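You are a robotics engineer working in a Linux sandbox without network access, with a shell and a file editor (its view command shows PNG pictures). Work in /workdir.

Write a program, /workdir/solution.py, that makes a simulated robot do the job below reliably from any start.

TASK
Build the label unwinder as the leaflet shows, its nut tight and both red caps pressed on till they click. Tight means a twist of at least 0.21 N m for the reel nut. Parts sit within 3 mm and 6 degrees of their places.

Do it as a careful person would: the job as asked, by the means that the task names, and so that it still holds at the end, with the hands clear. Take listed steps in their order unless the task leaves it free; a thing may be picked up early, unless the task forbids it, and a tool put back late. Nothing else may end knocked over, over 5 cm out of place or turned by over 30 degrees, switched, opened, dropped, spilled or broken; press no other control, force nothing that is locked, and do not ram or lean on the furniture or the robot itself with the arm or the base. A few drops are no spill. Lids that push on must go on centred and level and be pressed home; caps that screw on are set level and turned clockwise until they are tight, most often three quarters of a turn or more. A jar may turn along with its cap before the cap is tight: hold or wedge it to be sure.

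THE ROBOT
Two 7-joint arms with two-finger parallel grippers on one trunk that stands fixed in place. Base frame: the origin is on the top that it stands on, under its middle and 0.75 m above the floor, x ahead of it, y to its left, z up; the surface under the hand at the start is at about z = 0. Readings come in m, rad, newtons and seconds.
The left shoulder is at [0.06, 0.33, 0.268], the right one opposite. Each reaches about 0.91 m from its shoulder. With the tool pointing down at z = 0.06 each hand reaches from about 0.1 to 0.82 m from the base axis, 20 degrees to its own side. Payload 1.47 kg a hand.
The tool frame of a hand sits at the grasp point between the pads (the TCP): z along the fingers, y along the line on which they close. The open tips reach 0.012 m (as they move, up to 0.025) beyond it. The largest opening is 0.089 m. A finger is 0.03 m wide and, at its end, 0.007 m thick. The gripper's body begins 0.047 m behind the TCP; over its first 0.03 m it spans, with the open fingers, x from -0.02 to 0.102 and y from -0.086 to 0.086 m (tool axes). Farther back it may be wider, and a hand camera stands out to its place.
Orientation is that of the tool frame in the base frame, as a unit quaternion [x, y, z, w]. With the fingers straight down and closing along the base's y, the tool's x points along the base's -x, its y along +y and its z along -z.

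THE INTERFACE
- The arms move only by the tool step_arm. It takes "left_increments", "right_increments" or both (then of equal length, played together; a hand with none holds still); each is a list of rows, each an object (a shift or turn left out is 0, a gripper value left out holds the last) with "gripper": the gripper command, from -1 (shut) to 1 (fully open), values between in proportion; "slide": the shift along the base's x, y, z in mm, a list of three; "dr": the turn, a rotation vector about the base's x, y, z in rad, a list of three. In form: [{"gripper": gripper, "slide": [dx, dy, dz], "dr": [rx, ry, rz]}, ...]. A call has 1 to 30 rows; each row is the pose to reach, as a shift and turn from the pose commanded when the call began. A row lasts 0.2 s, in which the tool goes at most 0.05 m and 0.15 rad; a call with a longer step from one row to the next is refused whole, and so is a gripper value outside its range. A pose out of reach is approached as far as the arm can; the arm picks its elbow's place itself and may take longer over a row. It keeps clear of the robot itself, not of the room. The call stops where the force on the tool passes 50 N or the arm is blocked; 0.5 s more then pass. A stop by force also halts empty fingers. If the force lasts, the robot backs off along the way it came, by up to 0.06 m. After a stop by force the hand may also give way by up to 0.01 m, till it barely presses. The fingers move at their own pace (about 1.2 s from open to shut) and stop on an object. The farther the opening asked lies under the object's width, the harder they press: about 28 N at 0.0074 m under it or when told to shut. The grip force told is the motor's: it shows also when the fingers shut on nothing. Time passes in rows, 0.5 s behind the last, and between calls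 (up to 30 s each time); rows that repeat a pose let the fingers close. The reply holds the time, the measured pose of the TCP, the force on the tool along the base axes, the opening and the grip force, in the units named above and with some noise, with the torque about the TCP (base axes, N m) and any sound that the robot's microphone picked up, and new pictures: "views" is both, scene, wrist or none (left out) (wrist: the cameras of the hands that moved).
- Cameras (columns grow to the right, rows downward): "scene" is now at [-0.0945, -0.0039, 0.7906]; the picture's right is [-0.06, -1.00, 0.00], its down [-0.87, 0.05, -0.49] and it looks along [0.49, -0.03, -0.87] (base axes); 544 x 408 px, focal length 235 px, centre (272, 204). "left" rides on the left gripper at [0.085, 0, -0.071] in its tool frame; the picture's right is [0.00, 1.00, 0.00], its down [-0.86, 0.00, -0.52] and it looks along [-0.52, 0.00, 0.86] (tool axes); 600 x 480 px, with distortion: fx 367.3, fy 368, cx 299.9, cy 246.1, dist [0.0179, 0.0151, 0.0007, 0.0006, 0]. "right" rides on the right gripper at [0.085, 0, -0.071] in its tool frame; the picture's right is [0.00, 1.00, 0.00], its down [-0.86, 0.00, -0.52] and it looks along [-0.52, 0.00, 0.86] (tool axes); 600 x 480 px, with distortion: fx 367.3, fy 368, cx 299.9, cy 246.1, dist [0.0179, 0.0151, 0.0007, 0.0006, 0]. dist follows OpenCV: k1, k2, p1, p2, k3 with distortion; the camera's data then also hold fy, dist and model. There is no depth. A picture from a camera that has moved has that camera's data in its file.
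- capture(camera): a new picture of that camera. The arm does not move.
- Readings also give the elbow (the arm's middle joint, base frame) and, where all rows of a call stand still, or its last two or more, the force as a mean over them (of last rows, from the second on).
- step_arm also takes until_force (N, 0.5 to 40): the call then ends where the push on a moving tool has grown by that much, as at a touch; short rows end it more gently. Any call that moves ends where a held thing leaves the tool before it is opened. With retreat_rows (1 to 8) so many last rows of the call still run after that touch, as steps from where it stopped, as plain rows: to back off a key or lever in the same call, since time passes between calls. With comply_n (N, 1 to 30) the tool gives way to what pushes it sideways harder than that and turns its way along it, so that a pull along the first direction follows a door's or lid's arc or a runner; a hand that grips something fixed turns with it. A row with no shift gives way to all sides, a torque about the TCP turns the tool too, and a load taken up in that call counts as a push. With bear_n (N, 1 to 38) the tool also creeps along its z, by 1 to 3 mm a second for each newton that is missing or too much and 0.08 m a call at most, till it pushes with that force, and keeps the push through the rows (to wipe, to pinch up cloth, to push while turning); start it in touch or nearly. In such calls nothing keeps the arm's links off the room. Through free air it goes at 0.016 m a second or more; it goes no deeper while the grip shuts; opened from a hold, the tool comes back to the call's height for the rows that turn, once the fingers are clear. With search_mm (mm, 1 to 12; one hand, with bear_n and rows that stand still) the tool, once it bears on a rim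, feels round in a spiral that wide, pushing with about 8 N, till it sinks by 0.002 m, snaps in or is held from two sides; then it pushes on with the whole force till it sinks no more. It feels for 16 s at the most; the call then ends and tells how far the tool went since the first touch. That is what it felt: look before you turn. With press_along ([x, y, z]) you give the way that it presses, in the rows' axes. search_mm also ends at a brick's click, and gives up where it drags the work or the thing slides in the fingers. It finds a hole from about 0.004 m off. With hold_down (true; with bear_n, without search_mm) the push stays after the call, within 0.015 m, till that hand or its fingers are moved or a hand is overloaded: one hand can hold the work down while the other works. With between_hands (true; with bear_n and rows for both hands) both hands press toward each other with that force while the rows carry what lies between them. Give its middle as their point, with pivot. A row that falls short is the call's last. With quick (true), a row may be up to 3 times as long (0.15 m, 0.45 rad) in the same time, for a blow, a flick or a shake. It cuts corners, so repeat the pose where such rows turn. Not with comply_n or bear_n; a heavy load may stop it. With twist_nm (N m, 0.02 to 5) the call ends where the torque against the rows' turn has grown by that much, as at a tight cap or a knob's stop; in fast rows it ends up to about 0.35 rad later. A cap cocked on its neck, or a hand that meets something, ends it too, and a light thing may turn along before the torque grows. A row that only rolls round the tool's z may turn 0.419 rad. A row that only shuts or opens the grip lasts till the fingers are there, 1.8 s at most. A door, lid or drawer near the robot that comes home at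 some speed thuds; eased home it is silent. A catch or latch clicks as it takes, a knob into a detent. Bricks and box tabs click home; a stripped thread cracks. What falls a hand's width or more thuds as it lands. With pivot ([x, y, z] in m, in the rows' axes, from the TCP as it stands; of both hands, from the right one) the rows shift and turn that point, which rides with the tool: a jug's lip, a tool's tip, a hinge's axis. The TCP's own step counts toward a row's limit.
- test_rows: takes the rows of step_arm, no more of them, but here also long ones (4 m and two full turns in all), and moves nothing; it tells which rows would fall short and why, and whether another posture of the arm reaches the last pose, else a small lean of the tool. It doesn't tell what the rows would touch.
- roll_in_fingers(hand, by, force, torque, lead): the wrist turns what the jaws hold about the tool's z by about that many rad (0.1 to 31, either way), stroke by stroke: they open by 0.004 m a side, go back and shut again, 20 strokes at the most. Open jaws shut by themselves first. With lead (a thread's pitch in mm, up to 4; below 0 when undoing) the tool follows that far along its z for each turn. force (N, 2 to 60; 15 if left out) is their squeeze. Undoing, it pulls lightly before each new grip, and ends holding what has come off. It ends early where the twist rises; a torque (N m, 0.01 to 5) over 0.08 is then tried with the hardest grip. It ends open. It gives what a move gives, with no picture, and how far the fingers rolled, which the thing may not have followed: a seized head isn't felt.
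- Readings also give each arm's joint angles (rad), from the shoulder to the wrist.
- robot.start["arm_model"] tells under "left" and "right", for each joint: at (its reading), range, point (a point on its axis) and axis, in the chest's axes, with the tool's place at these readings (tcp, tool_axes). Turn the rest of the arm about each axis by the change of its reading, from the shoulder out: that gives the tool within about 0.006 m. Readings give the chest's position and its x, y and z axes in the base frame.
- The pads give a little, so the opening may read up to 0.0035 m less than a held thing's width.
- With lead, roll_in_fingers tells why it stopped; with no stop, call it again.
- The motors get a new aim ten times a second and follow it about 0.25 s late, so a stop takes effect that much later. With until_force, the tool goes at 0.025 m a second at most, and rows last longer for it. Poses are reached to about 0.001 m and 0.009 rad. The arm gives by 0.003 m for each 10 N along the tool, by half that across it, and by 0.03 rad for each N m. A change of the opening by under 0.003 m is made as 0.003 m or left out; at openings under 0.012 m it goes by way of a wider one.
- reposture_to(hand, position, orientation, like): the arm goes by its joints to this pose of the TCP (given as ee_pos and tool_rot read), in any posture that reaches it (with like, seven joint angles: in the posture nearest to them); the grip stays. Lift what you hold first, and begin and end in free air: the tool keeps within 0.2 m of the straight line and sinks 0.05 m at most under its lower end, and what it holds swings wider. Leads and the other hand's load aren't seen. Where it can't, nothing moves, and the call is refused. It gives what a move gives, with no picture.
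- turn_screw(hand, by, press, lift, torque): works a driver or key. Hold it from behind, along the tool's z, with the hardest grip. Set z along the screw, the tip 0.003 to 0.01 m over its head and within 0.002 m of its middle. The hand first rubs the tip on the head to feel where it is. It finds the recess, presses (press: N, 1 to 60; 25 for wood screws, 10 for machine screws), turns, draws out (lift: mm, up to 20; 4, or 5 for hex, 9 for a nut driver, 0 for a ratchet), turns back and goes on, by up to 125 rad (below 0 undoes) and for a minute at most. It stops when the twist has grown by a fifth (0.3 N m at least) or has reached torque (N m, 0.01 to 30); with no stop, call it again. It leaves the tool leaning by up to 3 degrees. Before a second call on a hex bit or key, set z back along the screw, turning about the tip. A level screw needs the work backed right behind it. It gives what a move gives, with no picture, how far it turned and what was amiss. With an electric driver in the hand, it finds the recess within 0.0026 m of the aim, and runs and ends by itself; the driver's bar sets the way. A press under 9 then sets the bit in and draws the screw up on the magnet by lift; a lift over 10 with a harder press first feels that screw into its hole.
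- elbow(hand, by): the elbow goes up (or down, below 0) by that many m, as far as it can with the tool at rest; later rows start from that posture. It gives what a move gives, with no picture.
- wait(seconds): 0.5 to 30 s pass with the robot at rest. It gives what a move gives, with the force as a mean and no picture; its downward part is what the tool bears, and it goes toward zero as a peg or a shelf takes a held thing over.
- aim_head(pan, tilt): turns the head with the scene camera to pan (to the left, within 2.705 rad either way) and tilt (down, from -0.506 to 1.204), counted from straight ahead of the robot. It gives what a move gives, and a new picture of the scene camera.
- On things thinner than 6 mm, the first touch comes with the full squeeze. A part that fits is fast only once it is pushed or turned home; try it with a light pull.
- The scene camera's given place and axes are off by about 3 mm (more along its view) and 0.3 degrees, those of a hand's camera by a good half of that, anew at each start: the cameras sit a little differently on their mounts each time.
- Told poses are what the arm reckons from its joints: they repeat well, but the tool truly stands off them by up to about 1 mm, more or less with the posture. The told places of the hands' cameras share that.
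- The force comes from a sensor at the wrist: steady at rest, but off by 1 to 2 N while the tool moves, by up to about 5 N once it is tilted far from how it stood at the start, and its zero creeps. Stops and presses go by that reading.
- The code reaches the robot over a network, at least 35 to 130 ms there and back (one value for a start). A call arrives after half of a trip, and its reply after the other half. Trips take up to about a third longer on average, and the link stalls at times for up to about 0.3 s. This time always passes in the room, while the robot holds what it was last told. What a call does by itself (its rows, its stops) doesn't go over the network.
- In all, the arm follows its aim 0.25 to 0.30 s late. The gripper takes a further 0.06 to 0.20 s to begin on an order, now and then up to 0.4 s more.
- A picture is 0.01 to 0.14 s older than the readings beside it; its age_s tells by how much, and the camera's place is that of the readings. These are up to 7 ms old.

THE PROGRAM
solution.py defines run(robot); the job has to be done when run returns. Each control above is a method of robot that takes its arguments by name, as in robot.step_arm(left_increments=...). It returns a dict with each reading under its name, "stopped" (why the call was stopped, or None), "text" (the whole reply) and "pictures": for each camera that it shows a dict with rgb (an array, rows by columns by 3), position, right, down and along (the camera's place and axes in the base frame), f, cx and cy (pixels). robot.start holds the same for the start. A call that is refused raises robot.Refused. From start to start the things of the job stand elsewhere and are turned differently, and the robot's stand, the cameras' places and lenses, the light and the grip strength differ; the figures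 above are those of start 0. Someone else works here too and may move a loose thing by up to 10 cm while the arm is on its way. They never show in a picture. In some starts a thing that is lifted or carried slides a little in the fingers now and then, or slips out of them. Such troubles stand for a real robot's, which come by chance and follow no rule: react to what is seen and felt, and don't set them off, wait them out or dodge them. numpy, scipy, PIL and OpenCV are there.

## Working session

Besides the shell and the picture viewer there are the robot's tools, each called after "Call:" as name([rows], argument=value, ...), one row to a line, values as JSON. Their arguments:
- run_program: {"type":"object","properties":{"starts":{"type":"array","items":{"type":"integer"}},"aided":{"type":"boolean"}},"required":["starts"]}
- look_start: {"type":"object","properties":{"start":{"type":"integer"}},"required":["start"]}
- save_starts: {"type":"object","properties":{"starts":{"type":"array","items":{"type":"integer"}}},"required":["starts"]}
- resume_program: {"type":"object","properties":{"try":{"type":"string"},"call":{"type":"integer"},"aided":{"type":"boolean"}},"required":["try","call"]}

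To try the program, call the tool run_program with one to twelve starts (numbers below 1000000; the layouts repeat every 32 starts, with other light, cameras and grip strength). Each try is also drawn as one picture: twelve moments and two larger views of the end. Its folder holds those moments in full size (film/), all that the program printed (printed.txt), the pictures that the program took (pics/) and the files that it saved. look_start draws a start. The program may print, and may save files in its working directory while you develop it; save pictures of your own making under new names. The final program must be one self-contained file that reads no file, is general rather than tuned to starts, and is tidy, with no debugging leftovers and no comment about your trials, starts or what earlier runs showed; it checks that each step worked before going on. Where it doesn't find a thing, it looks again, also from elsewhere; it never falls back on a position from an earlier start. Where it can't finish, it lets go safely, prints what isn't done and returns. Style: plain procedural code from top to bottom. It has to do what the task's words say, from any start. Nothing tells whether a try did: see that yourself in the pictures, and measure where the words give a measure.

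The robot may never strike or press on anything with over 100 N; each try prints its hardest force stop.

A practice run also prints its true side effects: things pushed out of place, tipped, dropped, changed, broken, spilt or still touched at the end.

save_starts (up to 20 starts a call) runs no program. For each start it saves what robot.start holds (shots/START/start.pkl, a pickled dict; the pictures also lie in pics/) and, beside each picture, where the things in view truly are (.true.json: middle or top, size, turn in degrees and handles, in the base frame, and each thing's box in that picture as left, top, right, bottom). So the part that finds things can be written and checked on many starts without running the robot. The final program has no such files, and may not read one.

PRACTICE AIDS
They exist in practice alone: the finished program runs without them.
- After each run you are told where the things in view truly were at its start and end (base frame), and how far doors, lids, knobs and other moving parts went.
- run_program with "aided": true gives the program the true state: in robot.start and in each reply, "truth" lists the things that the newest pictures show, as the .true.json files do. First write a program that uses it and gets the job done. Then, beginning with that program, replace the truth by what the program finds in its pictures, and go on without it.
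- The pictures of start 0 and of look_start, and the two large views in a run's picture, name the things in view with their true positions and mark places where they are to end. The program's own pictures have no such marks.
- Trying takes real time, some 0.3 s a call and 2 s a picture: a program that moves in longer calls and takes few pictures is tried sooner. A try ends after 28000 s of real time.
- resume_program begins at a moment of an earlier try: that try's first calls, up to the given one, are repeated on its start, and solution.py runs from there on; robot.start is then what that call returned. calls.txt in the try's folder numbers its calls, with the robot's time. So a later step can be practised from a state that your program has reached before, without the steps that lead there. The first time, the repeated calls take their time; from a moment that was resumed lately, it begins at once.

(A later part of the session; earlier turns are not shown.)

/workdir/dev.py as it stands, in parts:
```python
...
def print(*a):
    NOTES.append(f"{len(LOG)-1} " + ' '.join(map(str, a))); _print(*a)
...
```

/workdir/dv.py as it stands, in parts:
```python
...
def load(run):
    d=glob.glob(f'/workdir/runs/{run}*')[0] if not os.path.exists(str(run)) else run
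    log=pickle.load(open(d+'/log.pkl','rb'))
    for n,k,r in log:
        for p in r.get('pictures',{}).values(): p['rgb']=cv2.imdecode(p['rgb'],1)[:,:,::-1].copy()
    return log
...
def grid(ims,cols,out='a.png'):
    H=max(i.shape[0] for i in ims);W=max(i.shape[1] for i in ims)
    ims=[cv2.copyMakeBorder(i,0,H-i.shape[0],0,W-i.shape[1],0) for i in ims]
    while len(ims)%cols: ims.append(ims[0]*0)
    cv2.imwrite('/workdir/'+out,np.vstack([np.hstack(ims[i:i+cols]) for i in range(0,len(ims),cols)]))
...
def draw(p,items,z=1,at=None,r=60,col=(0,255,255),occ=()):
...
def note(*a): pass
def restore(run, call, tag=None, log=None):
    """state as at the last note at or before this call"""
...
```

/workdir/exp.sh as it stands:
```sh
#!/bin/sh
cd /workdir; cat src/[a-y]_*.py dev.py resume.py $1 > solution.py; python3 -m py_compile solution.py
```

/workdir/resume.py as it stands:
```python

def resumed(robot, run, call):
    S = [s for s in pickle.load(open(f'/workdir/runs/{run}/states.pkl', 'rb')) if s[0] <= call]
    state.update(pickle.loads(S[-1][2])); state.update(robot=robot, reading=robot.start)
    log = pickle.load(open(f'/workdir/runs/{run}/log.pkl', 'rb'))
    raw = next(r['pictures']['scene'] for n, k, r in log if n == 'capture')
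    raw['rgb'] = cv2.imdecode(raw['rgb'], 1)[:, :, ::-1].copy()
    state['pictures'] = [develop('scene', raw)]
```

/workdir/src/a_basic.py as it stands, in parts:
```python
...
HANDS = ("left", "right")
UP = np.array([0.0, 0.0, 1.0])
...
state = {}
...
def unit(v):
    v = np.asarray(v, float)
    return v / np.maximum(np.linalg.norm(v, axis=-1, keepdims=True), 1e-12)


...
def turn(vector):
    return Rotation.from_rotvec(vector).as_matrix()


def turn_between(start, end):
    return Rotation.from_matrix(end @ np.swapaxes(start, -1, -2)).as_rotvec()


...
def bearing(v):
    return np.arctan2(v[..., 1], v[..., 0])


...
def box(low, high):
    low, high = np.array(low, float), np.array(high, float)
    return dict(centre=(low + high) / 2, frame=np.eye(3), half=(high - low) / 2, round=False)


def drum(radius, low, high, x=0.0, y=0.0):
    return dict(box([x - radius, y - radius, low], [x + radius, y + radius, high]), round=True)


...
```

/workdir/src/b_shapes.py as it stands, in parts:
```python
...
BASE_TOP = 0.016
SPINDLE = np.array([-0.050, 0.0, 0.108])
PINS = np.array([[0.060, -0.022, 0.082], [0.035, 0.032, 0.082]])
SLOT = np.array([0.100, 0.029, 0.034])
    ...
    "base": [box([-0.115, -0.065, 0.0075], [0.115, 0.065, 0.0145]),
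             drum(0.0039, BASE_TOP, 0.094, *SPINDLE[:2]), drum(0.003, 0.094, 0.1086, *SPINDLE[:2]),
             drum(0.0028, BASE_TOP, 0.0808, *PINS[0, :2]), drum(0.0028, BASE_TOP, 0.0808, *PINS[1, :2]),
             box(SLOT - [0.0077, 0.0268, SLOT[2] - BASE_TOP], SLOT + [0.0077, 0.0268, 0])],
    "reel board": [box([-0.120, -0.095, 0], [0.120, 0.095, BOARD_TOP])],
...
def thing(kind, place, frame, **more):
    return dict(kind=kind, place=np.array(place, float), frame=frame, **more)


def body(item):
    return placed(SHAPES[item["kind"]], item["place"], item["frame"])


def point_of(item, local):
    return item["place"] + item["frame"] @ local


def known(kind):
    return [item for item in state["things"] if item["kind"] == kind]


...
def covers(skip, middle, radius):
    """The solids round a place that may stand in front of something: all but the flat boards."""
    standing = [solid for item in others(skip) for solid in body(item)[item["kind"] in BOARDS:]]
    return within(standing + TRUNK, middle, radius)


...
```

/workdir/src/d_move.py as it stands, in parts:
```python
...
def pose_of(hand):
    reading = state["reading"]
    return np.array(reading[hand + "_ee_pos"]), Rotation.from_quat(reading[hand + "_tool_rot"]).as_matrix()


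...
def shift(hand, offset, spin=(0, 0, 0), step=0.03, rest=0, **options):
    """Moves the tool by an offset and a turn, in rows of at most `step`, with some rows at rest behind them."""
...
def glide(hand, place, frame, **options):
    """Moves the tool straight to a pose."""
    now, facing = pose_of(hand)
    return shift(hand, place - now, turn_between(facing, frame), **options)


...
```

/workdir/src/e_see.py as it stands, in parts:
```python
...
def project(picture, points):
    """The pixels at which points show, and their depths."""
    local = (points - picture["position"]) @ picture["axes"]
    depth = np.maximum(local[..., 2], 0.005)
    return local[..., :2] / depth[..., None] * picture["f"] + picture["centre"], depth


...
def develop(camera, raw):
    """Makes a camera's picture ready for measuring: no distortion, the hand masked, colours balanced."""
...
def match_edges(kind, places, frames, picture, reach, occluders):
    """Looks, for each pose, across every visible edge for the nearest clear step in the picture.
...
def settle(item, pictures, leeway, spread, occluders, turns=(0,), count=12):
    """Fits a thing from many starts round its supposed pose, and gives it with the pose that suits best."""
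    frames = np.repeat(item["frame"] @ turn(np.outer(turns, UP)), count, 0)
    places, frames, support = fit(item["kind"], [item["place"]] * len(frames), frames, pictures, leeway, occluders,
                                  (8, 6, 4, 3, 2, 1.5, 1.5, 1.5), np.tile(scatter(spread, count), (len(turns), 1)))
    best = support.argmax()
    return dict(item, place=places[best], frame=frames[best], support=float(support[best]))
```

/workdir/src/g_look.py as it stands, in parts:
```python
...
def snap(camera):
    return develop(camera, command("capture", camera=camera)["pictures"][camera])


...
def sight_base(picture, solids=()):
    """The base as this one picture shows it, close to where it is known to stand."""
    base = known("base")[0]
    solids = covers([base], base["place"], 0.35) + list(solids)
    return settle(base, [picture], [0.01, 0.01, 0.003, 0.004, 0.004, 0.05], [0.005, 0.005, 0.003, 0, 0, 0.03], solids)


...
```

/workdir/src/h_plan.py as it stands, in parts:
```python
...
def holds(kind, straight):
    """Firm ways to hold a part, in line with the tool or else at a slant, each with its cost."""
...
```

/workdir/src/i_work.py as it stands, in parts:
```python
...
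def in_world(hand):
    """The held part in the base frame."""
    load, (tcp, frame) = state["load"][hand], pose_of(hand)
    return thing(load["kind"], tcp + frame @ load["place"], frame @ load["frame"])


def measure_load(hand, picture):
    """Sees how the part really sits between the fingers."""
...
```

```bash
cd /workdir && cat runs/016_start17/notes.txt
```

```text
2 tap [-2.2, -1.1, 1.6] [-0.0, 0.5, -0.1] True
5 tap [-1.2, -1.7, 0.7] [-0.0, 0.1, 0.1] True
8 tap [0.4, -1.6, 0.7] [-0.1, 0.1, -0.0] True
11 tap [1.1, -2.3, 0.9] [0.1, -0.1, 0.0] True
14 tap [2.0, -1.6, 0.6] [-0.2, 0.2, -0.1] True
17 tap [-2.3, -1.1, 1.7] [0.3, 0.2, 0.1] True
20 tap [-1.6, -0.6, 1.3] [-0.1, 0.2, 0.1] True
23 tap [-0.1, -1.4, 0.6] [-0.2, 0.2, -0.1] True
26 tap [1.1, -0.9, 0.6] [0.0, 0.2, -0.2] True
29 tap [2.8, -0.5, 0.6] [0.1, 0.4, -0.1] True
32 tap [-2.3, 0.3, 4.2] [0.5, -0.1, 0.3] False
35 tap [-1.5, -0.2, 1.1] [0.0, 0.1, 0.5] True
38 tap [0.8, 0.1, 0.8] [0.1, 0.1, -0.1] True
41 tap [0.9, -0.0, 1.0] [0.0, 0.0, -0.2] True
44 tap [3.3, -0.2, 0.8] [-0.2, 0.2, -0.1] True
47 tap [-2.5, 0.8, 1.0] [0.0, -0.6, -0.0] True
50 tap [-0.7, 0.7, 0.8] [-0.0, 0.1, -0.1] True
53 tap [-0.6, 0.8, 0.6] [0.1, 0.3, -0.1] True
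56 tap [1.1, 1.5, 0.9] [-0.2, -0.1, -0.2] True
59 tap [2.7, 0.4, 0.9] [0.0, 0.0, -0.1] True
62 tap [-2.6, 2.0, 0.8] [0.0, 0.2, -0.2] True
65 tap [-1.0, 1.9, 0.9] [0.1, 0.0, -0.2] True
68 tap [-0.2, 1.6, 0.7] [0.2, 0.3, -0.1] True
71 tap [1.6, 1.9, 0.9] [0.1, 0.1, -0.1] True
74 tap [2.0, 2.7, 0.8] [0.3, 0.1, -0.2] True
76 load nut s=0.62 d=[-0.1  0.3  0.1] rot=[ 0. -1.  0.]
real 361s cpu 1s
```

```bash
cd /workdir && cat > r6.py <<'E'
from dv import *
log,pic=restore('015_start17',120,'over')
b=known('base')[0]; print('base',b['place'],np.degrees(bearing(b['frame'][:,0])),'spindle',point_of(b,SPINDLE))
print(state['load']['left']['place'],state['mount'])
print('look',pic(117)['tool'][0], 'over',pose_of('left'))
L=load('/workdir/runs/016_start17'); state['reading']=L[-2][2]
print('end tcp',pose_of('left')[0],'nut',in_world('left')['place'])
for c in (109,112):
    restore('015_start17',c,None,log); print(c,[t['place'] for t in known('nut')],pose_of('left'))
E
python3 r6.py; python3 -c "
import json;d=json.load(open('/workdir/shots/17/pics/000_scene.true.json'));print(str(d)[:500])"
```

```text
base [ 0.2795 -0.0628 -0.    ] -49.37481164334989 spindle [ 0.247  -0.0248  0.108 ]
[-0.0012 -0.0006  0.0222] {'right': array([0.001 , 0.0017, 0.0032]), 'left': array([-0.0017,  0.0016,  0.0027])}
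look [ 0.245  -0.0277  0.1782] over (array([ 0.2466, -0.0254,  0.1418]), array([[-0.5658, -0.8245, -0.0105],
       [-0.8244,  0.5659, -0.0101],
       [ 0.0142,  0.003 , -0.9999]]))
end tcp [ 0.2432 -0.0254  0.1394] nut [ 0.244  -0.0251  0.1172]
109 [array([ 0.2912, -0.2274,  0.016 ])] (array([ 0.2913, -0.2274,  0.0978]), array([[-0.5   , -0.866 , -0.0007],
       [-0.866 ,  0.5   , -0.0027],
       [ 0.0027, -0.0007, -1.    ]]))
112 [array([ 0.2912, -0.2274,  0.016 ])] (array([ 0.2926, -0.2266,  0.0373]), array([[-0.5   , -0.866 , -0.0035],
       [-0.866 ,  0.5   , -0.002 ],
       [ 0.0035,  0.002 , -1.    ]]))
{'time_s': 0.0, 'things': [{'name': 'unwinder base', 'centre': [0.279, -0.063, 0.054], 'size': [0.23, 0.13, 0.108], 'yaw': -49.0, 'tilt': 0, 'foot_top_z': [0.0, 0.108], 'box': [232, 174, 312, 251]}, {'name': 'reel disc', 'centre': [0.382, 0.27, 0.019], 'size': [0.096, 0.096, 0.021], 'yaw': -94.0, 'tilt': 0, 'foot_top_z': [0.008, 0.029], 'box': [150, 181, 181, 207]}, {'name': 'reel disc', 'centre': [0.373, 0.15, 0.019], 'size': [0.096, 0.096, 0.021], 'yaw': -94.0, 'tilt': 0, 'foot_top_z': [0.008,
```

```bash
cd /workdir && cat > r6.py <<'E'
from dv import *
log,pic=restore('015_start17',120,'over')
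def st(im):
    im=im.astype(float); return (255*(im/255)**.6).astype('u1')
p=pic(117); tcp,fr=p['tool']; L=state['load']['left']; ims=[]
print(L['frame'])
for pl in (L['place'],np.array([.001,-.0006,.0214])):
    it=thing('nut',tcp+fr@pl,fr@L['frame']); ims.append(st(draw(p,[it],5,tcp+fr@L['place'],52)))
restore('015_start17',109,'hover',log); p=pic(109); it=known('nut')[0]
ims.append(st(draw(p,[it],7,it['place'],37))); ims.append(st(draw(p,[dict(it,place=it['place']+[.0014,.0011,-.0005])],7,it['place'],37)))
grid(ims,2)
E
python3 r6.py
```

```text
[[-0.9999  0.      0.0122]
 [ 0.      1.     -0.0006]
 [-0.0122 -0.0006 -0.9999]]
```

View /workdir/a.png

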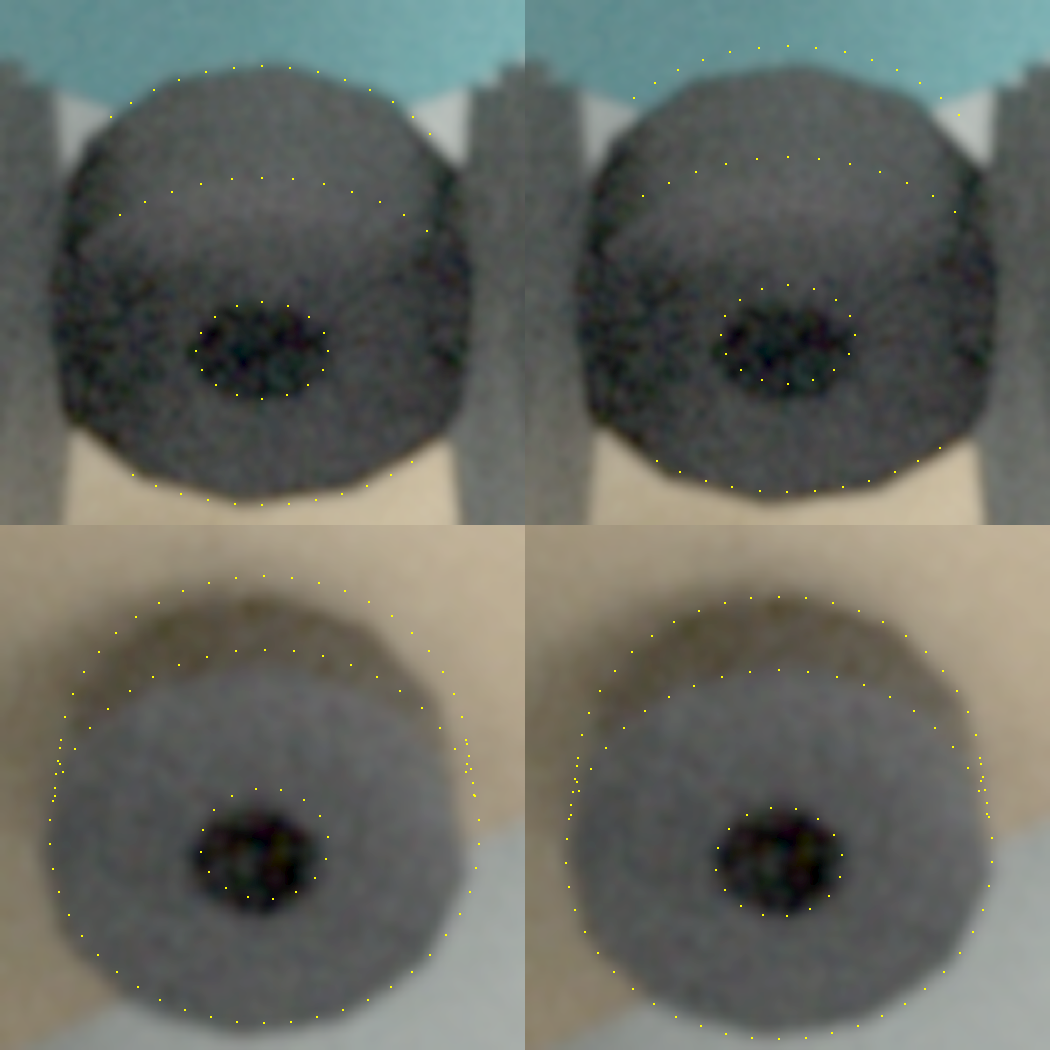

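```bash
cd /workdir && cat > r6.py <<'E'
from dv import *
log,pic=restore('015_start17',120,'over')
L=load('/workdir/runs/016_start17'); p1=pic(117); state['reading']=L[-2][2]; raw=L[-1][2]['pictures']['left']; p2=develop('left',raw)
print({k:v for k,v in raw.items() if k!='rgb'})
ims=[]
for p in (p1,p2):
    tcp,fr=p['tool']; print('cam in tool',(p['told']-tcp)@fr*1000, (fr.T@p['axes']).round(4).tolist())
    b=known('base')[0]; occ=covers([b],b['place'],.35)
    for lee in (.004,.03):
        s=settle(b,[p],[0.01,0.01,0.003,lee,lee,0.05],[0.005,0.005,0.003,0,0,0.03],occ)
        print(s['support'],s['place']*1000,point_of(s,SPINDLE)*1000,np.degrees(turn_between(b['frame'],s['frame'])))
    d=known('disc')[1] if known('disc')[1]['place'][2]>.07 else known('disc')[0]
    s2=settle(d,[p],[.005,.005,.005,.03,.03,.03],[.002,.002,.002,0,0,0],[]); print('disc',s2['support'],s2['place']*1000,s2['frame'][:,2])
    ld=state['load']['left']; ims.append(draw(p,[s,s2,thing('nut',tcp+fr@ld['place'],fr@ld['frame'])],1.4,occ=occ))
grid(ims,2)
E
python3 r6.py
```

```text
{'position': array([ 0.1953, -0.0945,  0.2114]), 'right': array([-0.8256,  0.5642,  0.0057]), 'down': array([0.4907, 0.7129, 0.501 ]), 'along': array([ 0.2786,  0.4164, -0.8654]), 'f': 367.3, 'cx': 299.9, 'cy': 246.1, 'fy': 368.0, 'dist': array([0.0179, 0.0151, 0.0007, 0.0006, 0.    ]), 'model': 'radial', 'age_s': 0.099}
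cam in tool [ 85.2232   0.6878 -70.1138] [[-0.0001, -0.8551, -0.5185], [1.0, -0.0007, 0.0009], [-0.0011, -0.5185, 0.8551]]
0.7040828128400797 [279.5012 -62.774   -0.0047] [247.3999 -24.7914 108.1194] [-0.0171  0.2401 -0.0019]
0.7069881487981494 [279.4844 -62.8321   0.0061] [247.5848 -24.8265 108.1818] [-0.0336  0.352   0.0125]
disc 0.6645869997817359 [247.8894 -24.9149  83.9391] [ 0.0091 -0.0002  1.    ]
cam in tool [ 85.4682   1.0338 -70.3373] [[-0.0007, -0.8555, -0.5178], [1.0, -0.0005, -0.0004], [0.0001, -0.5178, 0.8555]]
0.5860432241831924 [279.8243 -62.7676   0.1024] [247.6016 -24.8181 108.202 ] [-0.0171  0.1963  0.0566]
0.5935326179959518 [279.8708 -62.8564   0.0756] [248.0625 -24.8315 108.2715] [-0.0646  0.4249  0.0824]
disc 0.6394106052333656 [248.0879 -24.7917  84.2535] [0.0082 0.0079 0.9999]
```

View /workdir/a.png

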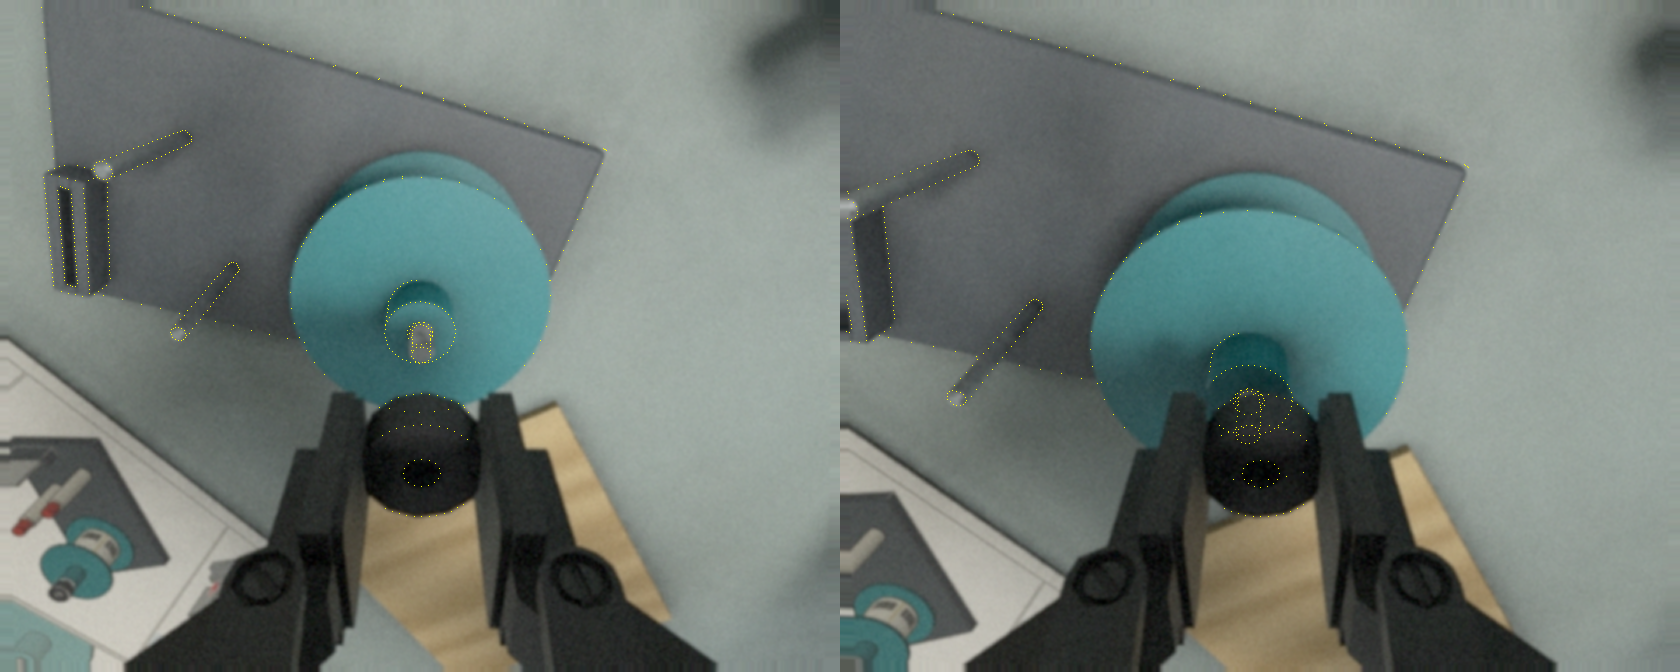

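```bash
cd /workdir && cat > e1.py <<'E'
def _run(robot):
    resumed(robot, '015_start17', 120)
    hand = 'left'
    tcp, frame = pose_of(hand)
    entry = tcp - np.array([0.2, -0.2, 3.4]) / 1000
    pts = [(x, -0.3) for x in (-4.5, -4, -3.5, -3, -2.5, -2, -1.5, -1, -0.5, 0)] + [(-2.3, y) for y in (-2, -1.5, -1, -.5, 0, .5, 1, 1.5)]+ [(-1.2, y) for y in (-1.5, -1, -.5, 0, .5)]
    for x, y in pts:
        aim = entry + frame @ [x / 1000, y / 1000, 0]
        glide(hand, aim + 0.001 * UP, frame)
        a = (pose_of(hand)[0] - entry) @ frame * 1000
        reply = glide(hand, aim - 0.003 * UP, frame, step=0.001, rest=4)
        got = (pose_of(hand)[0] - entry) @ frame * 1000
        note('tap', (x, y), a.round(1).tolist(), got.round(1).tolist(), (np.array(reply[hand + '_mean force']) @ frame).round(1).tolist())
        shift(hand, 0.004 * UP)
    measure_load(hand, snap(hand))
E
./exp.sh e1.py
```

```text
(no output)
```

Call:
resume_program(try="015_start17", call=120)

```text
start 17: the program ran to its end; ended at 274 s after 70 calls; force stops 0; side effects: un nut is still touched; picture: runs/017_start17/film.png
truly, at the start (base frame, m): unwinder base middle [0.279, -0.063, 0.054], turned -49.0 degrees; reel disc middle [0.382, 0.27, 0.019], turned -94.0 degrees; reel disc middle [0.373, 0.15, 0.019], turned -94.0 degrees; pickup label roll middle [0.285, 0.277, 0.029], turned -94.0 degrees; brass bush middle [0.198, 0.165, 0.006], turned -53.0 degrees; guide roller middle [0.283, -0.315, 0.036], turned 82.0 degrees; guide roller middle [0.366, -0.285, 0.036], turned 177.0 degrees; peel plate middle [0.359, -0.364, 0.038], turned -91.0 degrees; reel nut middle [0.291, -0.227, 0.016], turned -94.0 degrees; pin cap middle [0.348, -0.39,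 0.016], turned -156.0 degrees; unwinder leaflet middle [0.558, -0.033, 0.133], turned -88.0 degrees; guide board middle [0.32, -0.303, 0.012], turned -91.0 degrees; reel board middle [0.338, 0.213, 0.004], turned -94.0 degrees
truly, at the end (base frame, m): unwinder base middle [0.279, -0.063, 0.054], turned -49.0 degrees; reel disc middle [0.247, -0.025, 0.084], turned -117.0 degrees; reel disc middle [0.247, -0.024, 0.039], turned -133.0 degrees; guide roller middle [0.283, -0.315, 0.036], turned 82.0 degrees; guide roller middle [0.366, -0.285, 0.036], turned 177.0 degrees; peel plate middle [0.359, -0.364, 0.038], turned -91.0 degrees; reel nut middle [0.244, -0.025, 0.118], turned -101.0 degrees; pin cap middle [0.348, -0.39, 0.016], turned -156.0 degrees; pin cap middle [0.212, -0.385, 0.008], turned 88.0 degrees; reel board middle [0.338, 0.213, 0.004], turned -94.0 degrees; unwinder leaflet middle [0.558, -0.033, 0.133], turned -88.0 degrees; guide board middle [0.32, -0.303, 0.012], turned -91.0 degrees
```

```bash
cd /workdir && cat runs/017_start17/notes.txt
```

```text
2 tap (-4.5, -0.3) [-5.2, 0.4, -0.8] [-3.1, -0.7, 1.3] [-0.0, 1.1, -3.4]
5 tap (-4, -0.3) [-4.5, 0.1, -0.9] [-3.2, -0.7, 1.7] [0.7, 0.3, -1.6]
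8 tap (-3.5, -0.3) [-3.6, -0.8, -1.1] [-2.9, -0.1, 3.1] [1.3, -1.4, 0.1]
11 tap (-3, -0.3) [-2.1, -0.6, -0.7] [-2.7, -0.2, 2.9] [0.5, -0.2, 0.6]
14 tap (-2.5, -0.3) [-2.7, -0.2, -0.8] [-2.7, -0.2, 2.6] [0.1, 0.2, 0.5]
17 tap (-2, -0.3) [-1.5, -0.6, -0.6] [-2.7, -0.4, 2.5] [0.3, -0.1, 0.2]
20 tap (-1.5, -0.3) [-0.2, -0.1, -0.3] [-2.2, -0.6, 3.1] [0.1, 0.2, 0.3]
23 tap (-1, -0.3) [-0.6, -0.3, -1.4] [-1.6, -0.3, 3.5] [-1.5, 0.6, -2.9]
26 tap (-0.5, -0.3) [-0.8, -0.5, -0.1] [-0.0, -0.4, 0.7] [-0.9, 1.7, -4.3]
29 tap (0, -0.3) [-0.6, 0.0, -1.3] [0.1, -0.6, 0.8] [-0.2, 1.2, -4.0]
32 tap (-2.3, -2) [-2.2, -2.4, -1.4] [-2.1, -1.0, 3.1] [-0.2, 1.7, -1.8]
35 tap (-2.3, -1.5) [-1.8, -0.8, -0.3] [-2.5, -1.4, 3.6] [-0.0, 0.3, 0.4]
38 tap (-2.3, -1) [-2.6, -0.4, -0.9] [-2.4, -1.0, 3.0] [0.0, 0.6, 0.3]
41 tap (-2.3, -0.5) [-2.2, -1.1, -1.0] [-1.9, -0.1, 3.5] [0.0, 0.1, 0.4]
44 tap (-2.3, 0) [-2.8, 0.2, -0.7] [-2.5, -0.2, 2.7] [0.4, -0.1, 0.5]
47 tap (-2.3, 0.5) [-2.1, 1.0, -1.3] [-2.3, 0.4, 2.6] [-0.1, -0.3, -0.1]
50 tap (-2.3, 1) [-1.9, 0.0, -1.5] [-1.9, 1.2, 0.8] [-1.1, 2.3, -6.2]
53 tap (-2.3, 1.5) [-2.7, 1.7, -1.2] [-2.0, 0.3, 3.4] [-0.1, -1.1, 0.3]
56 tap (-1.2, -1.5) [-1.9, -1.7, -0.2] [-0.7, -2.1, 0.7] [-0.3, 1.1, -4.0]
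59 tap (-1.2, -1) [-1.6, -1.4, -1.7] [-1.5, -0.9, 3.5] [-0.2, 0.1, 0.4]
62 tap (-1.2, -0.5) [-1.0, 0.2, -0.6] [-0.5, -1.5, 0.8] [-0.1, 1.9, -4.3]
65 tap (-1.2, 0) [-0.9, -0.1, -1.0] [-1.5, -0.6, 1.6] [-1.9, 0.8, -3.4]
68 tap (-1.2, 0.5) [-2.4, 0.1, -0.9] [-1.2, -0.1, 1.1] [-2.0, -0.8, -3.1]
70 load nut s=0.60 d=[-0.1 -0.1 -0.1] rot=[0.  0.4 0. ]
real 233s cpu 1s
```

```bash
cd /workdir && python3 - <<'E'
import json,numpy as np,pickle
from scipy.spatial.transform import Rotation as R
np.set_printoptions(precision=2,suppress=True,linewidth=200)
for s in (0,1,2,3,10,17,20,33):
    st=pickle.load(open(f'shots/{s}/start.pkl','rb')); o=[]
    for c in ('left','right'):
        p=st['pictures'][c]; F=R.from_quat(st[c+'_tool_rot']).as_matrix()
        o.append((p['f'],p['fy'],p['cx'],p['cy'],p['dist'][0],((p['position']-np.array(st[c+'_ee_pos']))@F*1000).round(1).tolist(),(np.array(p['along'])@F).round(4).tolist()))
    print(s,o,st['pictures']['scene']['f'])
E
cat cache.py | head -40
```

```text
0 [(367.3, 368.0, 299.9, 246.1, np.float64(0.0179), [85.3, 0.8, -70.4], [-0.5179, -0.0002, 0.8555]), (367.3, 368.0, 299.9, 246.1, np.float64(0.0179), [86.1, 0.1, -70.9], [-0.5189, -0.0025, 0.8548])] 234.6
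1 [(367.3, 368.0, 299.9, 246.1, np.float64(0.0179), [85.5, 0.9, -70.3], [-0.5168, 0.0014, 0.8561]), (367.3, 368.0, 299.9, 246.1, np.float64(0.0179), [86.0, -0.1, -71.3], [-0.5157, -0.0008, 0.8567])] 272.1
2 [(367.3, 368.0, 299.9, 246.1, np.float64(0.0179), [85.5, 1.0, -70.3], [-0.5179, 0.0017, 0.8554]), (367.3, 368.0, 299.9, 246.1, np.float64(0.0179), [85.7, 0.1, -71.5], [-0.5172, 0.0022, 0.8558])] 205.3
3 [(367.3, 368.0, 299.9, 246.1, np.float64(0.0179), [85.5, 0.9, -70.5], [-0.5168, -0.0006, 0.8561]), (367.3, 368.0, 299.9, 246.1, np.float64(0.0179), [86.0, 0.1, -71.2], [-0.5161, -0.0009, 0.8565])] 231.9
10 [(367.3, 368.0, 299.9, 246.1, np.float64(0.0179), [85.2, 1.2, -70.5], [-0.5178, -0.0001, 0.8555]), (367.3, 368.0, 299.9, 246.1, np.float64(0.0179), [86.1, 0.1, -71.2], [-0.5186, 0.0006, 0.8551])] 215.7
17 [(367.3, 368.0, 299.9, 246.1, np.float64(0.0179), [85.5, 1.0, -70.6], [-0.5171, 0.0006, 0.8559]), (367.3, 368.0, 299.9, 246.1, np.float64(0.0179), [86.0, -0.0, -71.0], [-0.5165, 0.0009, 0.8563])] 278.1
20 [(367.3, 368.0, 299.9, 246.1, np.float64(0.0179), [85.1, 0.8, -70.5], [-0.5168, -0.0005, 0.8561]), (367.3, 368.0, 299.9, 246.1, np.float64(0.0179), [85.8, -0.1, -71.2], [-0.5179, 0.0003, 0.8555])] 264.4
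33 [(367.3, 368.0, 299.9, 246.1, np.float64(0.0179), [85.5, 1.0, -70.1], [-0.517, 0.0004, 0.856]), (367.3, 368.0, 299.9, 246.1, np.float64(0.0179), [85.6, 0.2, -71.5], [-0.5157, 0.0018, 0.8568])] 279.4
from dv import *
def scene_fixtures(sc):
    out=[]
    for k in('leaflet','base','reel board','guide board'):
        out.append(rough_fixture(k,[sc],np.array([.35,-.02,0]),.42,TRUNK+[s for t in out for s in body(t)]))
    return out
def prepared(d,verbose=False):
    D,th=developed(d); F=scene_fixtures(D[0][1]); b=F[1]; cov=TRUNK+body(F[0]); o=[]
    for h in HANDS:
        Q=[p for t,p in D if t[0]=='base' and p['camera']==h]
        if not Q: continue
        r=rough_fixture('base',Q,b['place'],.03,cov)
        S=[exact_fixture(r,[p],cov) for p in Q]
        pl=calibrate(h,Q,S); F[1]=dict(S[0],place=pl)
        tb=[t for t in th if t['kind']=='base'][0]
        o.append(f"{h[0]} {[round(s['support'],2) for s in S]} {((pl-tb['place'])*1000).round(1)[:2]} {[round(float(np.degrees(turn_between(tb['frame'],s['frame'])[2])),1) for s in S]} m{(state['mount'][h]*1000).round(1)}")
    M=state['mount']; D,th=developed(d,M)
    P=[p for t,p in D if t[0] in('base',)+BOARDS]
    F[0]=exact_fixture(rough_fixture('leaflet',P+[D[0][1]],F[0]['place'],.03,TRUNK),P,body(F[1])); tr=[t for t in th if t['kind']=='leaflet'][0]
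    o=[((F[0]['place']-tr['place'])@tr['frame']*1000).round(0)]
    if verbose: print(d[-7:],*o)
    return D,th,F
def views_of(D,it): return [p for t,p in D if t[0]==it['kind'] and length((t[1]-it['place'])[:2])<.004]
def tilt(it): return float(np.degrees(np.arccos(np.clip(it['frame'][2,2],-1,1))))
```

```bash
cd /workdir && python3 - <<'E'
p='src/b_shapes.py'; s=open(p).read()
old=s[s.index('''             drum(0.0039, BASE_TOP, 0.094'''):s.index('''             box(SLOT - [0.0077''')]
new='''             drum(0.0039, BASE_TOP, 0.1073, *SPINDLE[:2]), drum(0.0031, 0.1073, SPINDLE[2], *SPINDLE[:2]),
             drum(0.0029, BASE_TOP, 0.081, *PINS[0, :2]), drum(0.0029, BASE_TOP, 0.081, *PINS[1, :2]),
'''
s=s.replace(old,new); open(p,'w').write(s)
E
cat > ba.py <<'E'
from dv import *
from scipy.optimize import least_squares
def gather(run):
    d='/workdir/runs/'+run; log=load(d); S=pickle.load(open(d+'/states.pkl','rb')); out={h:[] for h in HANDS}
    caps=[i for i,(n,k,r) in enumerate(log) if n=='capture' and k['camera']!='scene']
    for c in caps:
        cc=max(c,min(s[0] for s in S if s[1]=='spot'))
        _,pic=restore(run,cc,None,log); p=pic(c); h=p['camera']
        if h not in state['mount']:
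            state['mount']=pickle.loads(S[-1][2])['mount']; p=pic(c)
        b=known('base')[0]; u,dep=project(p,b['place'])
        if not(60<u[0]<540 and 0<u[1]<400): continue
        occ=covers([b],b['place'],.35)
        if state['load'][h]: occ=occ+body(thing(state['load'][h]['kind'],p['tool'][0]+p['tool'][1]@state['load'][h]['place'],p['tool'][1]@state['load'][h]['frame']))
        s=settle(b,[p],[0.01,0.01,0.005,0.02,0.02,0.05],[0.004,0.004,0.003,0,0,0.02],occ)
        if s['support']<.6: continue
        X,g,miss,st,seen=(v[0] for v in match_edges('base',s['place'][None],s['frame'][None],p,2,occ))
        ok=seen&(st>.5)&(abs(miss)<1.5)
        if ok.sum()<100: continue
        pix,dep=project(p,X); n=unit((g@p['axes'])[:,:2])
        out[h].append(dict(L=((X-s['place'])@s['frame'])[ok],n=n[ok],t=(np.sum(pix*n,1)+miss)[ok],told=p['told'],axes=p['axes'],f=p['f'],c=p['centre'],call=c))
    return out,known('base')[0]
def solve(O,b,free):
    N=len(O)
    def res(x):
        v=np.zeros(len(free)); v[free]=x[:free.sum()]; o=x[free.sum():].reshape(N,3)/1000
        Rb=turn((bearing(b['frame'][:,0])+v[2]/100)*UP); pb=b['place']+[v[0]/1000,v[1]/1000,0]; r=[]
        for k,q in enumerate(O):
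            X=pb+(q['L']*[1+v[12]/100,1+v[12]/100,1+v[13]/100])@Rb.T; A=q['axes']@turn(np.radians(v[6:9])); l=(X-q['told']-q['axes']@v[3:6]/1000-o[k])@A
            pix=l[:,:2]/l[:,2:]*q['f']*(1+v[9]/100)+q['c']+v[10:12]; r.append((np.sum(pix*q['n'],1)-q['t'])/.4*.3)
        return np.concatenate(r+[o.ravel()/.0004])
    s=least_squares(res,np.zeros(free.sum()+3*N),loss='soft_l1',f_scale=.4); v=np.zeros(len(free)); v[free]=s.x[:free.sum()]
    sd=np.zeros(len(free)); sd[free]=np.sqrt(np.diag(np.linalg.inv(s.jac.T@s.jac)))[:free.sum()]
    return v,sd,s.cost
if __name__=='__main__':
    np.set_printoptions(precision=2,suppress=True,linewidth=200)
    for run in sys.argv[1:]:
        G,b=gather(run); pickle.dump((G,b),open(f'/tmp/ba_{run}.pkl','wb'))
        for h in HANDS:
            if len(G[h])<3: continue
            for name,idx in (('t',range(6)),('t+r',range(9)),('t+r+f',range(10)),('t+r+f+c',range(12)),('t+r+f+s',list(range(10))+[12,13])):
                free=np.zeros(14,bool); free[list(idx)]=True; v,sd,c=solve(G[h],b,free)
                print(run,h,len(G[h]),name,f'cost {c:.0f} t',v[3:6],'r',v[6:9],'f',v[9].round(2),'+-',sd[9].round(2),'c',v[10:12],'s',v[12:],flush=True)
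E
export OMP_NUM_THREADS=1 OPENBLAS_NUM_THREADS=1; (python3 ba.py 015_start17 014_start1 > /tmp/o1 2>&1 & python3 ba.py 015_start10 > /tmp/o2 2>&1; wait); cat /tmp/o1 /tmp/o2
```

```text
015_start17 left 11 t cost 242 t [-1.63  1.57  2.89] r [0. 0. 0.] f 0.0 +- 0.0 c [0. 0.] s [0. 0.]
015_start17 left 11 t+r cost 192 t [-1.28  0.09  2.79] r [-0.31 -0.02 -0.39] f 0.0 +- 0.0 c [0. 0.] s [0. 0.]
015_start17 left 11 t+r+f cost 192 t [-1.23  0.1   2.38] r [-0.31 -0.03 -0.39] f 0.19 +- 0.25 c [0. 0.] s [0. 0.]
015_start17 left 11 t+r+f+c cost 190 t [-1.52  0.1   2.79] r [-0.32 -0.16 -0.37] f 0.04 +- 0.27 c [-1.39  0.07] s [0. 0.]
015_start17 left 11 t+r+f+s cost 189 t [-1.56  0.21  3.23] r [-0.25  0.04 -0.48] f 0.4 +- 0.27 c [0. 0.] s [-0.56 -0.12]
015_start17 right 11 t cost 164 t [0.94 1.58 3.21] r [0. 0. 0.] f 0.0 +- 0.0 c [0. 0.] s [0. 0.]
015_start17 right 11 t+r cost 157 t [0.69 1.07 3.06] r [-0.13  0.07 -0.05] f 0.0 +- 0.0 c [0. 0.] s [0. 0.]
015_start17 right 11 t+r+f cost 157 t [0.7  1.07 3.18] r [-0.13  0.07 -0.05] f -0.06 +- 0.21 c [0. 0.] s [0. 0.]
015_start17 right 11 t+r+f+c cost 156 t [0.7  1.03 3.31] r [-0.08  0.08 -0.06] f -0.09 +- 0.22 c [ 0.06 -0.39] s [0. 0.]
015_start17 right 11 t+r+f+s cost 155 t [0.69 1.11 3.61] r [-0.1   0.06 -0.04] f 0.04 +- 0.23 c [0. 0.] s [-0.27 -0.04]
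014_start1 left 8 t cost 106 t [ 0.78 -0.36  0.61] r [0. 0. 0.] f 0.0 +- 0.0 c [0. 0.] s [0. 0.]
014_start1 left 8 t+r cost 103 t [ 0.55 -0.69  0.57] r [-0.08  0.05  0.02] f 0.0 +- 0.0 c [0. 0.] s [0. 0.]
014_start1 left 8 t+r+f cost 103 t [ 0.55 -0.7   0.72] r [-0.08  0.05  0.02] f -0.07 +- 0.22 c [0. 0.] s [0. 0.]
014_start1 left 8 t+r+f+c cost 103 t [ 0.66 -0.8   0.98] r [-0.02  0.08  0.03] f -0.13 +- 0.23 c [ 0.4  -0.52] s [0. 0.]
014_start1 left 8 t+r+f+s cost 102 t [ 0.63 -0.42  0.39] r [-0.03  0.03  0.01] f 0.1 +- 0.24 c [0. 0.] s [-0.06  0.33]
014_start1 right 9 t cost 172 t [-0.48  1.56  3.33] r [0. 0. 0.] f 0.0 +- 0.0 c [0. 0.] s [0. 0.]
014_start1 right 9 t+r cost 166 t [-0.69  1.68  3.29] r [-0.01  0.05 -0.27] f 0.0 +- 0.0 c [0. 0.] s [0. 0.]
014_start1 right 9 t+r+f cost 165 t [-0.71  1.67  2.99] r [-0.01  0.05 -0.27] f 0.13 +- 0.18 c [0. 0.] s [0. 0.]
014_start1 right 9 t+r+f+c cost 165 t [-0.68  1.66  3.03] r [-0.01  0.07 -0.27] f 0.12 +- 0.2 c [ 0.15 -0.05] s [0. 0.]
014_start1 right 9 t+r+f+s cost 164 t [-0.58  1.67  3.63] r [ 0.    0.05 -0.27] f 0.22 +- 0.21 c [0. 0.] s [-0.34 -0.17]
015_start10 right 45 t cost 578 t [ 0.93 -0.13 -1.61] r [0. 0. 0.] f 0.0 +- 0.0 c [0. 0.] s [0. 0.]
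015_start10 right 45 t+r cost 514 t [ 1.44 -0.84 -1.88] r [-0.2  -0.1  -0.11] f 0.0 +- 0.0 c [0. 0.] s [0. 0.]
015_start10 right 45 t+r+f cost 514 t [ 1.44 -0.84 -1.87] r [-0.2  -0.1  -0.11] f -0.0 +- 0.12 c [0. 0.] s [0. 0.]
015_start10 right 45 t+r+f+c cost 514 t [ 1.43 -0.83 -1.9 ] r [-0.21 -0.11 -0.11] f 0.0 +- 0.13 c [-0.07  0.06] s [0. 0.]
015_start10 right 45 t+r+f+s cost 511 t [ 1.59 -0.82 -1.54] r [-0.17 -0.12 -0.09] f 0.13 +- 0.13 c [0. 0.] s [-0.27 -0.  ]
```

```bash
cd /workdir && cat > r7.py <<'E'
from dv import *
log,pic=restore('015_start17',120,'over'); tcp,F=pose_of('left'); entry=tcp-np.array([.2,-.2,3.4])/1000; hole=entry+F@[-.0023,-.0005,.00075]
L0=dict(state['load']['left'])
def go(t,r,nom):
    _,pic=restore('015_start17',117,'load',log); state['mount']['left']=np.array(t)/1000
    p=pic(117); p['axes']=p['axes']@turn(np.radians(r))
    if nom: state['load']['left']=dict(holds('nut',True)[0])
    measure_load('left',p); L=state['load']['left']; b=sight_base(p,body(in_world('left')))
    top=point_of(b,SPINDLE); bottom=hole+F@(L['place']-.008*L['frame'][:,2])
    print(t,r,'load',L['place']*1000,np.degrees(L['frame'][0,2]).round(2),round(L['support'],2),'top',top*1000,'miss(tool)',(top-bottom)@F*1000)
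    return p,L
go([-1.7,1.6,2.7],[0,0,0],0); go([-1.7,1.6,2.7],[0,0,0],1); go([-1.28,.09,2.79],[-.31,-.02,-.39],0);p,L=go([-1.28,.09,2.79],[-.31,-.02,-.39],1)
E
python3 r7.py
```

```text
[-1.7, 1.6, 2.7] [0, 0, 0] load [-1.1532 -0.6332 22.1982] 0.72 0.68 top [247.423  -24.7704 108.1487] miss(tool) [ 2.1896  0.4375 -0.7145]
[-1.7, 1.6, 2.7] [0, 0, 0] load [-1.1336 -0.6149 22.1863] 0.69 0.68 top [247.423  -24.7704 108.1487] miss(tool) [ 2.1652  0.4199 -0.7027]
[-1.28, 0.09, 2.79] [-0.31, -0.02, -0.39] load [-0.4054 -0.0716 22.6   ] 0.92 0.67 top [246.9741 -24.8972 107.7613] miss(tool) [ 1.8232  0.1729 -0.7226]
[-1.28, 0.09, 2.79] [-0.31, -0.02, -0.39] load [-0.3797 -0.0554 22.5803] 0.83 0.67 top [246.9741 -24.8972 107.7613] miss(tool) [ 1.7845  0.1571 -0.7031]
```

```bash
cd /workdir && cat > r6.py <<'E'
from dv import *
ims=[]
log,pic=restore('015_start1',222,'hover'); p=pic(222); it=known('plate')[0]
ims.append(draw(p,[],3,it['place'],85)); ims.append(draw(p,[it],3,it['place'],85))
restore('015_start1',228,'load',log); p=pic(228); it=in_world('right'); ims.append(draw(p,[it],3,it['place'],85))
p=pic(240); ims.append(draw(p,[],3,np.array([.219,-.151,.046]),85))
for c in (8,10,13):
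    pass
restore('015_start1',222,'hover',log); it=known('plate')[0]
for c in [i for i,(n,k,r) in enumerate(log[:16]) if n=='capture'][-2:]:
    p=pic(c); ims.append(draw(p,[it],6,it['place'],42))
grid(ims,3)
E
python3 r6.py
```

```text
(no output)
```

View /workdir/a.png

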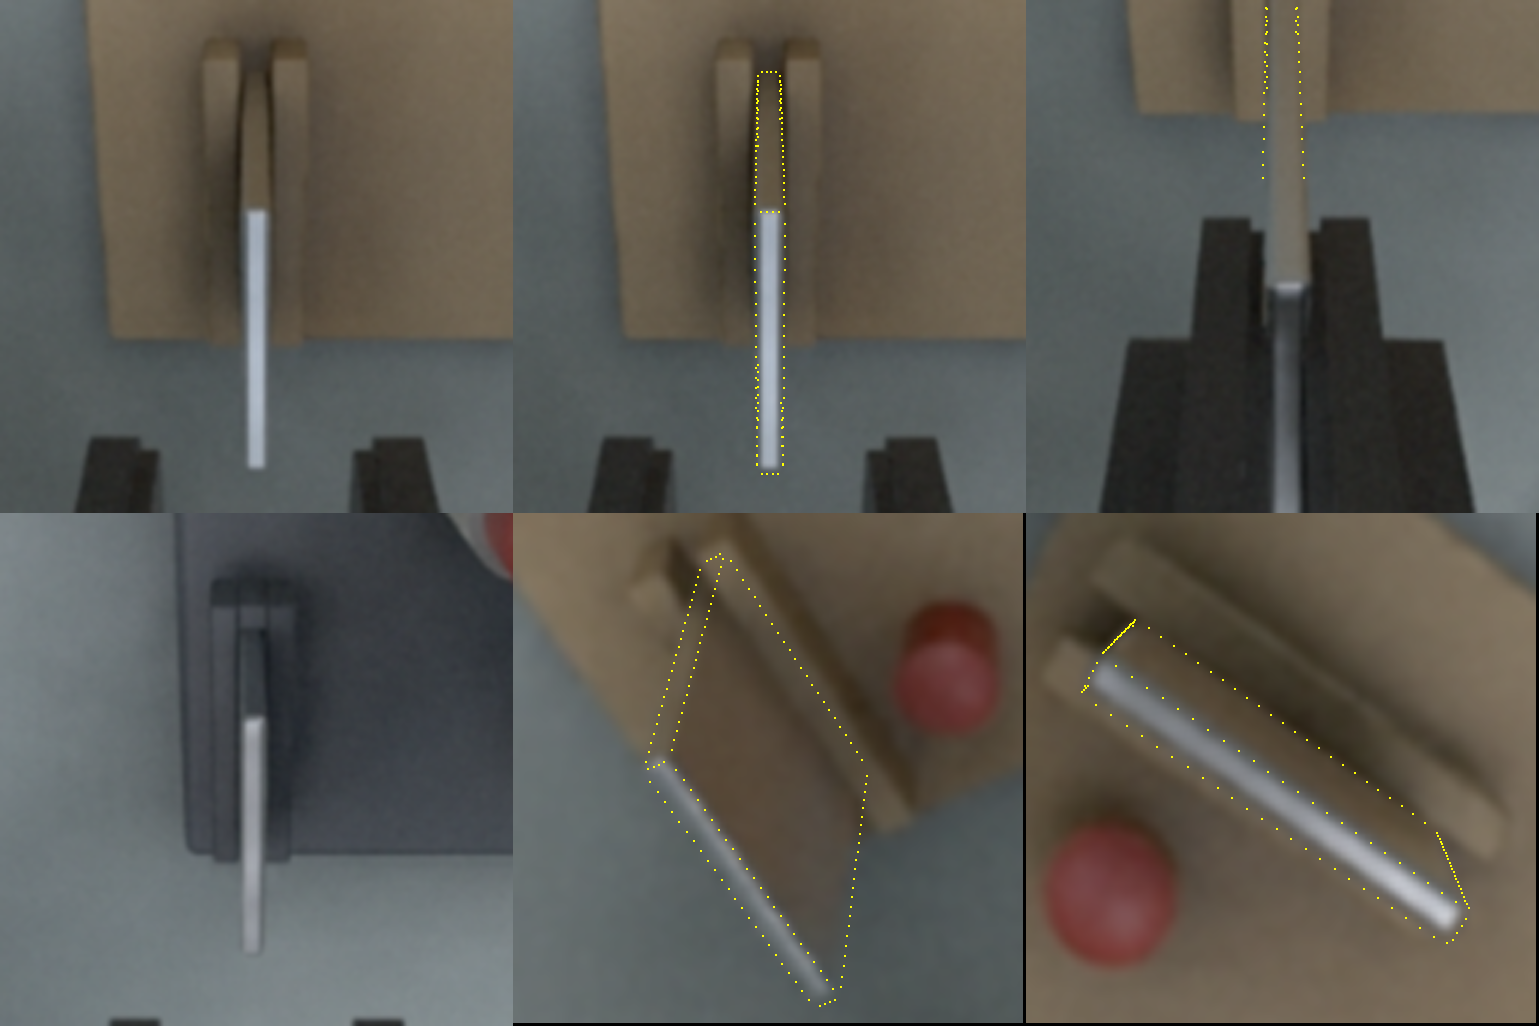

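```bash
cd /workdir
cat > r6.py <<'E'
from dv import *
ims=[]
log,pic=restore('015_start10',90,'base'); b=known('base')[0]
for c in (90,93):
    c=next(i for i in range(c,c+4) if log[i][0]=='capture'); p=pic(c); tcp,fr=p['tool']; L=state['load']['right']; it=thing('disc',tcp+fr@L['place'],fr@L['frame'])
    s=sight_base(p,body(it)); print(s['support'],sight_base(p)['support']); ims.append(draw(p,[s],1.3,occ=covers([b],b['place'],.35)+body(it)))
grid(ims,2)
E
python3 r6.py
```

```text
0.5018072155622645 0.5107160777865688
0.8022173448531554 0.6575977915508894
```

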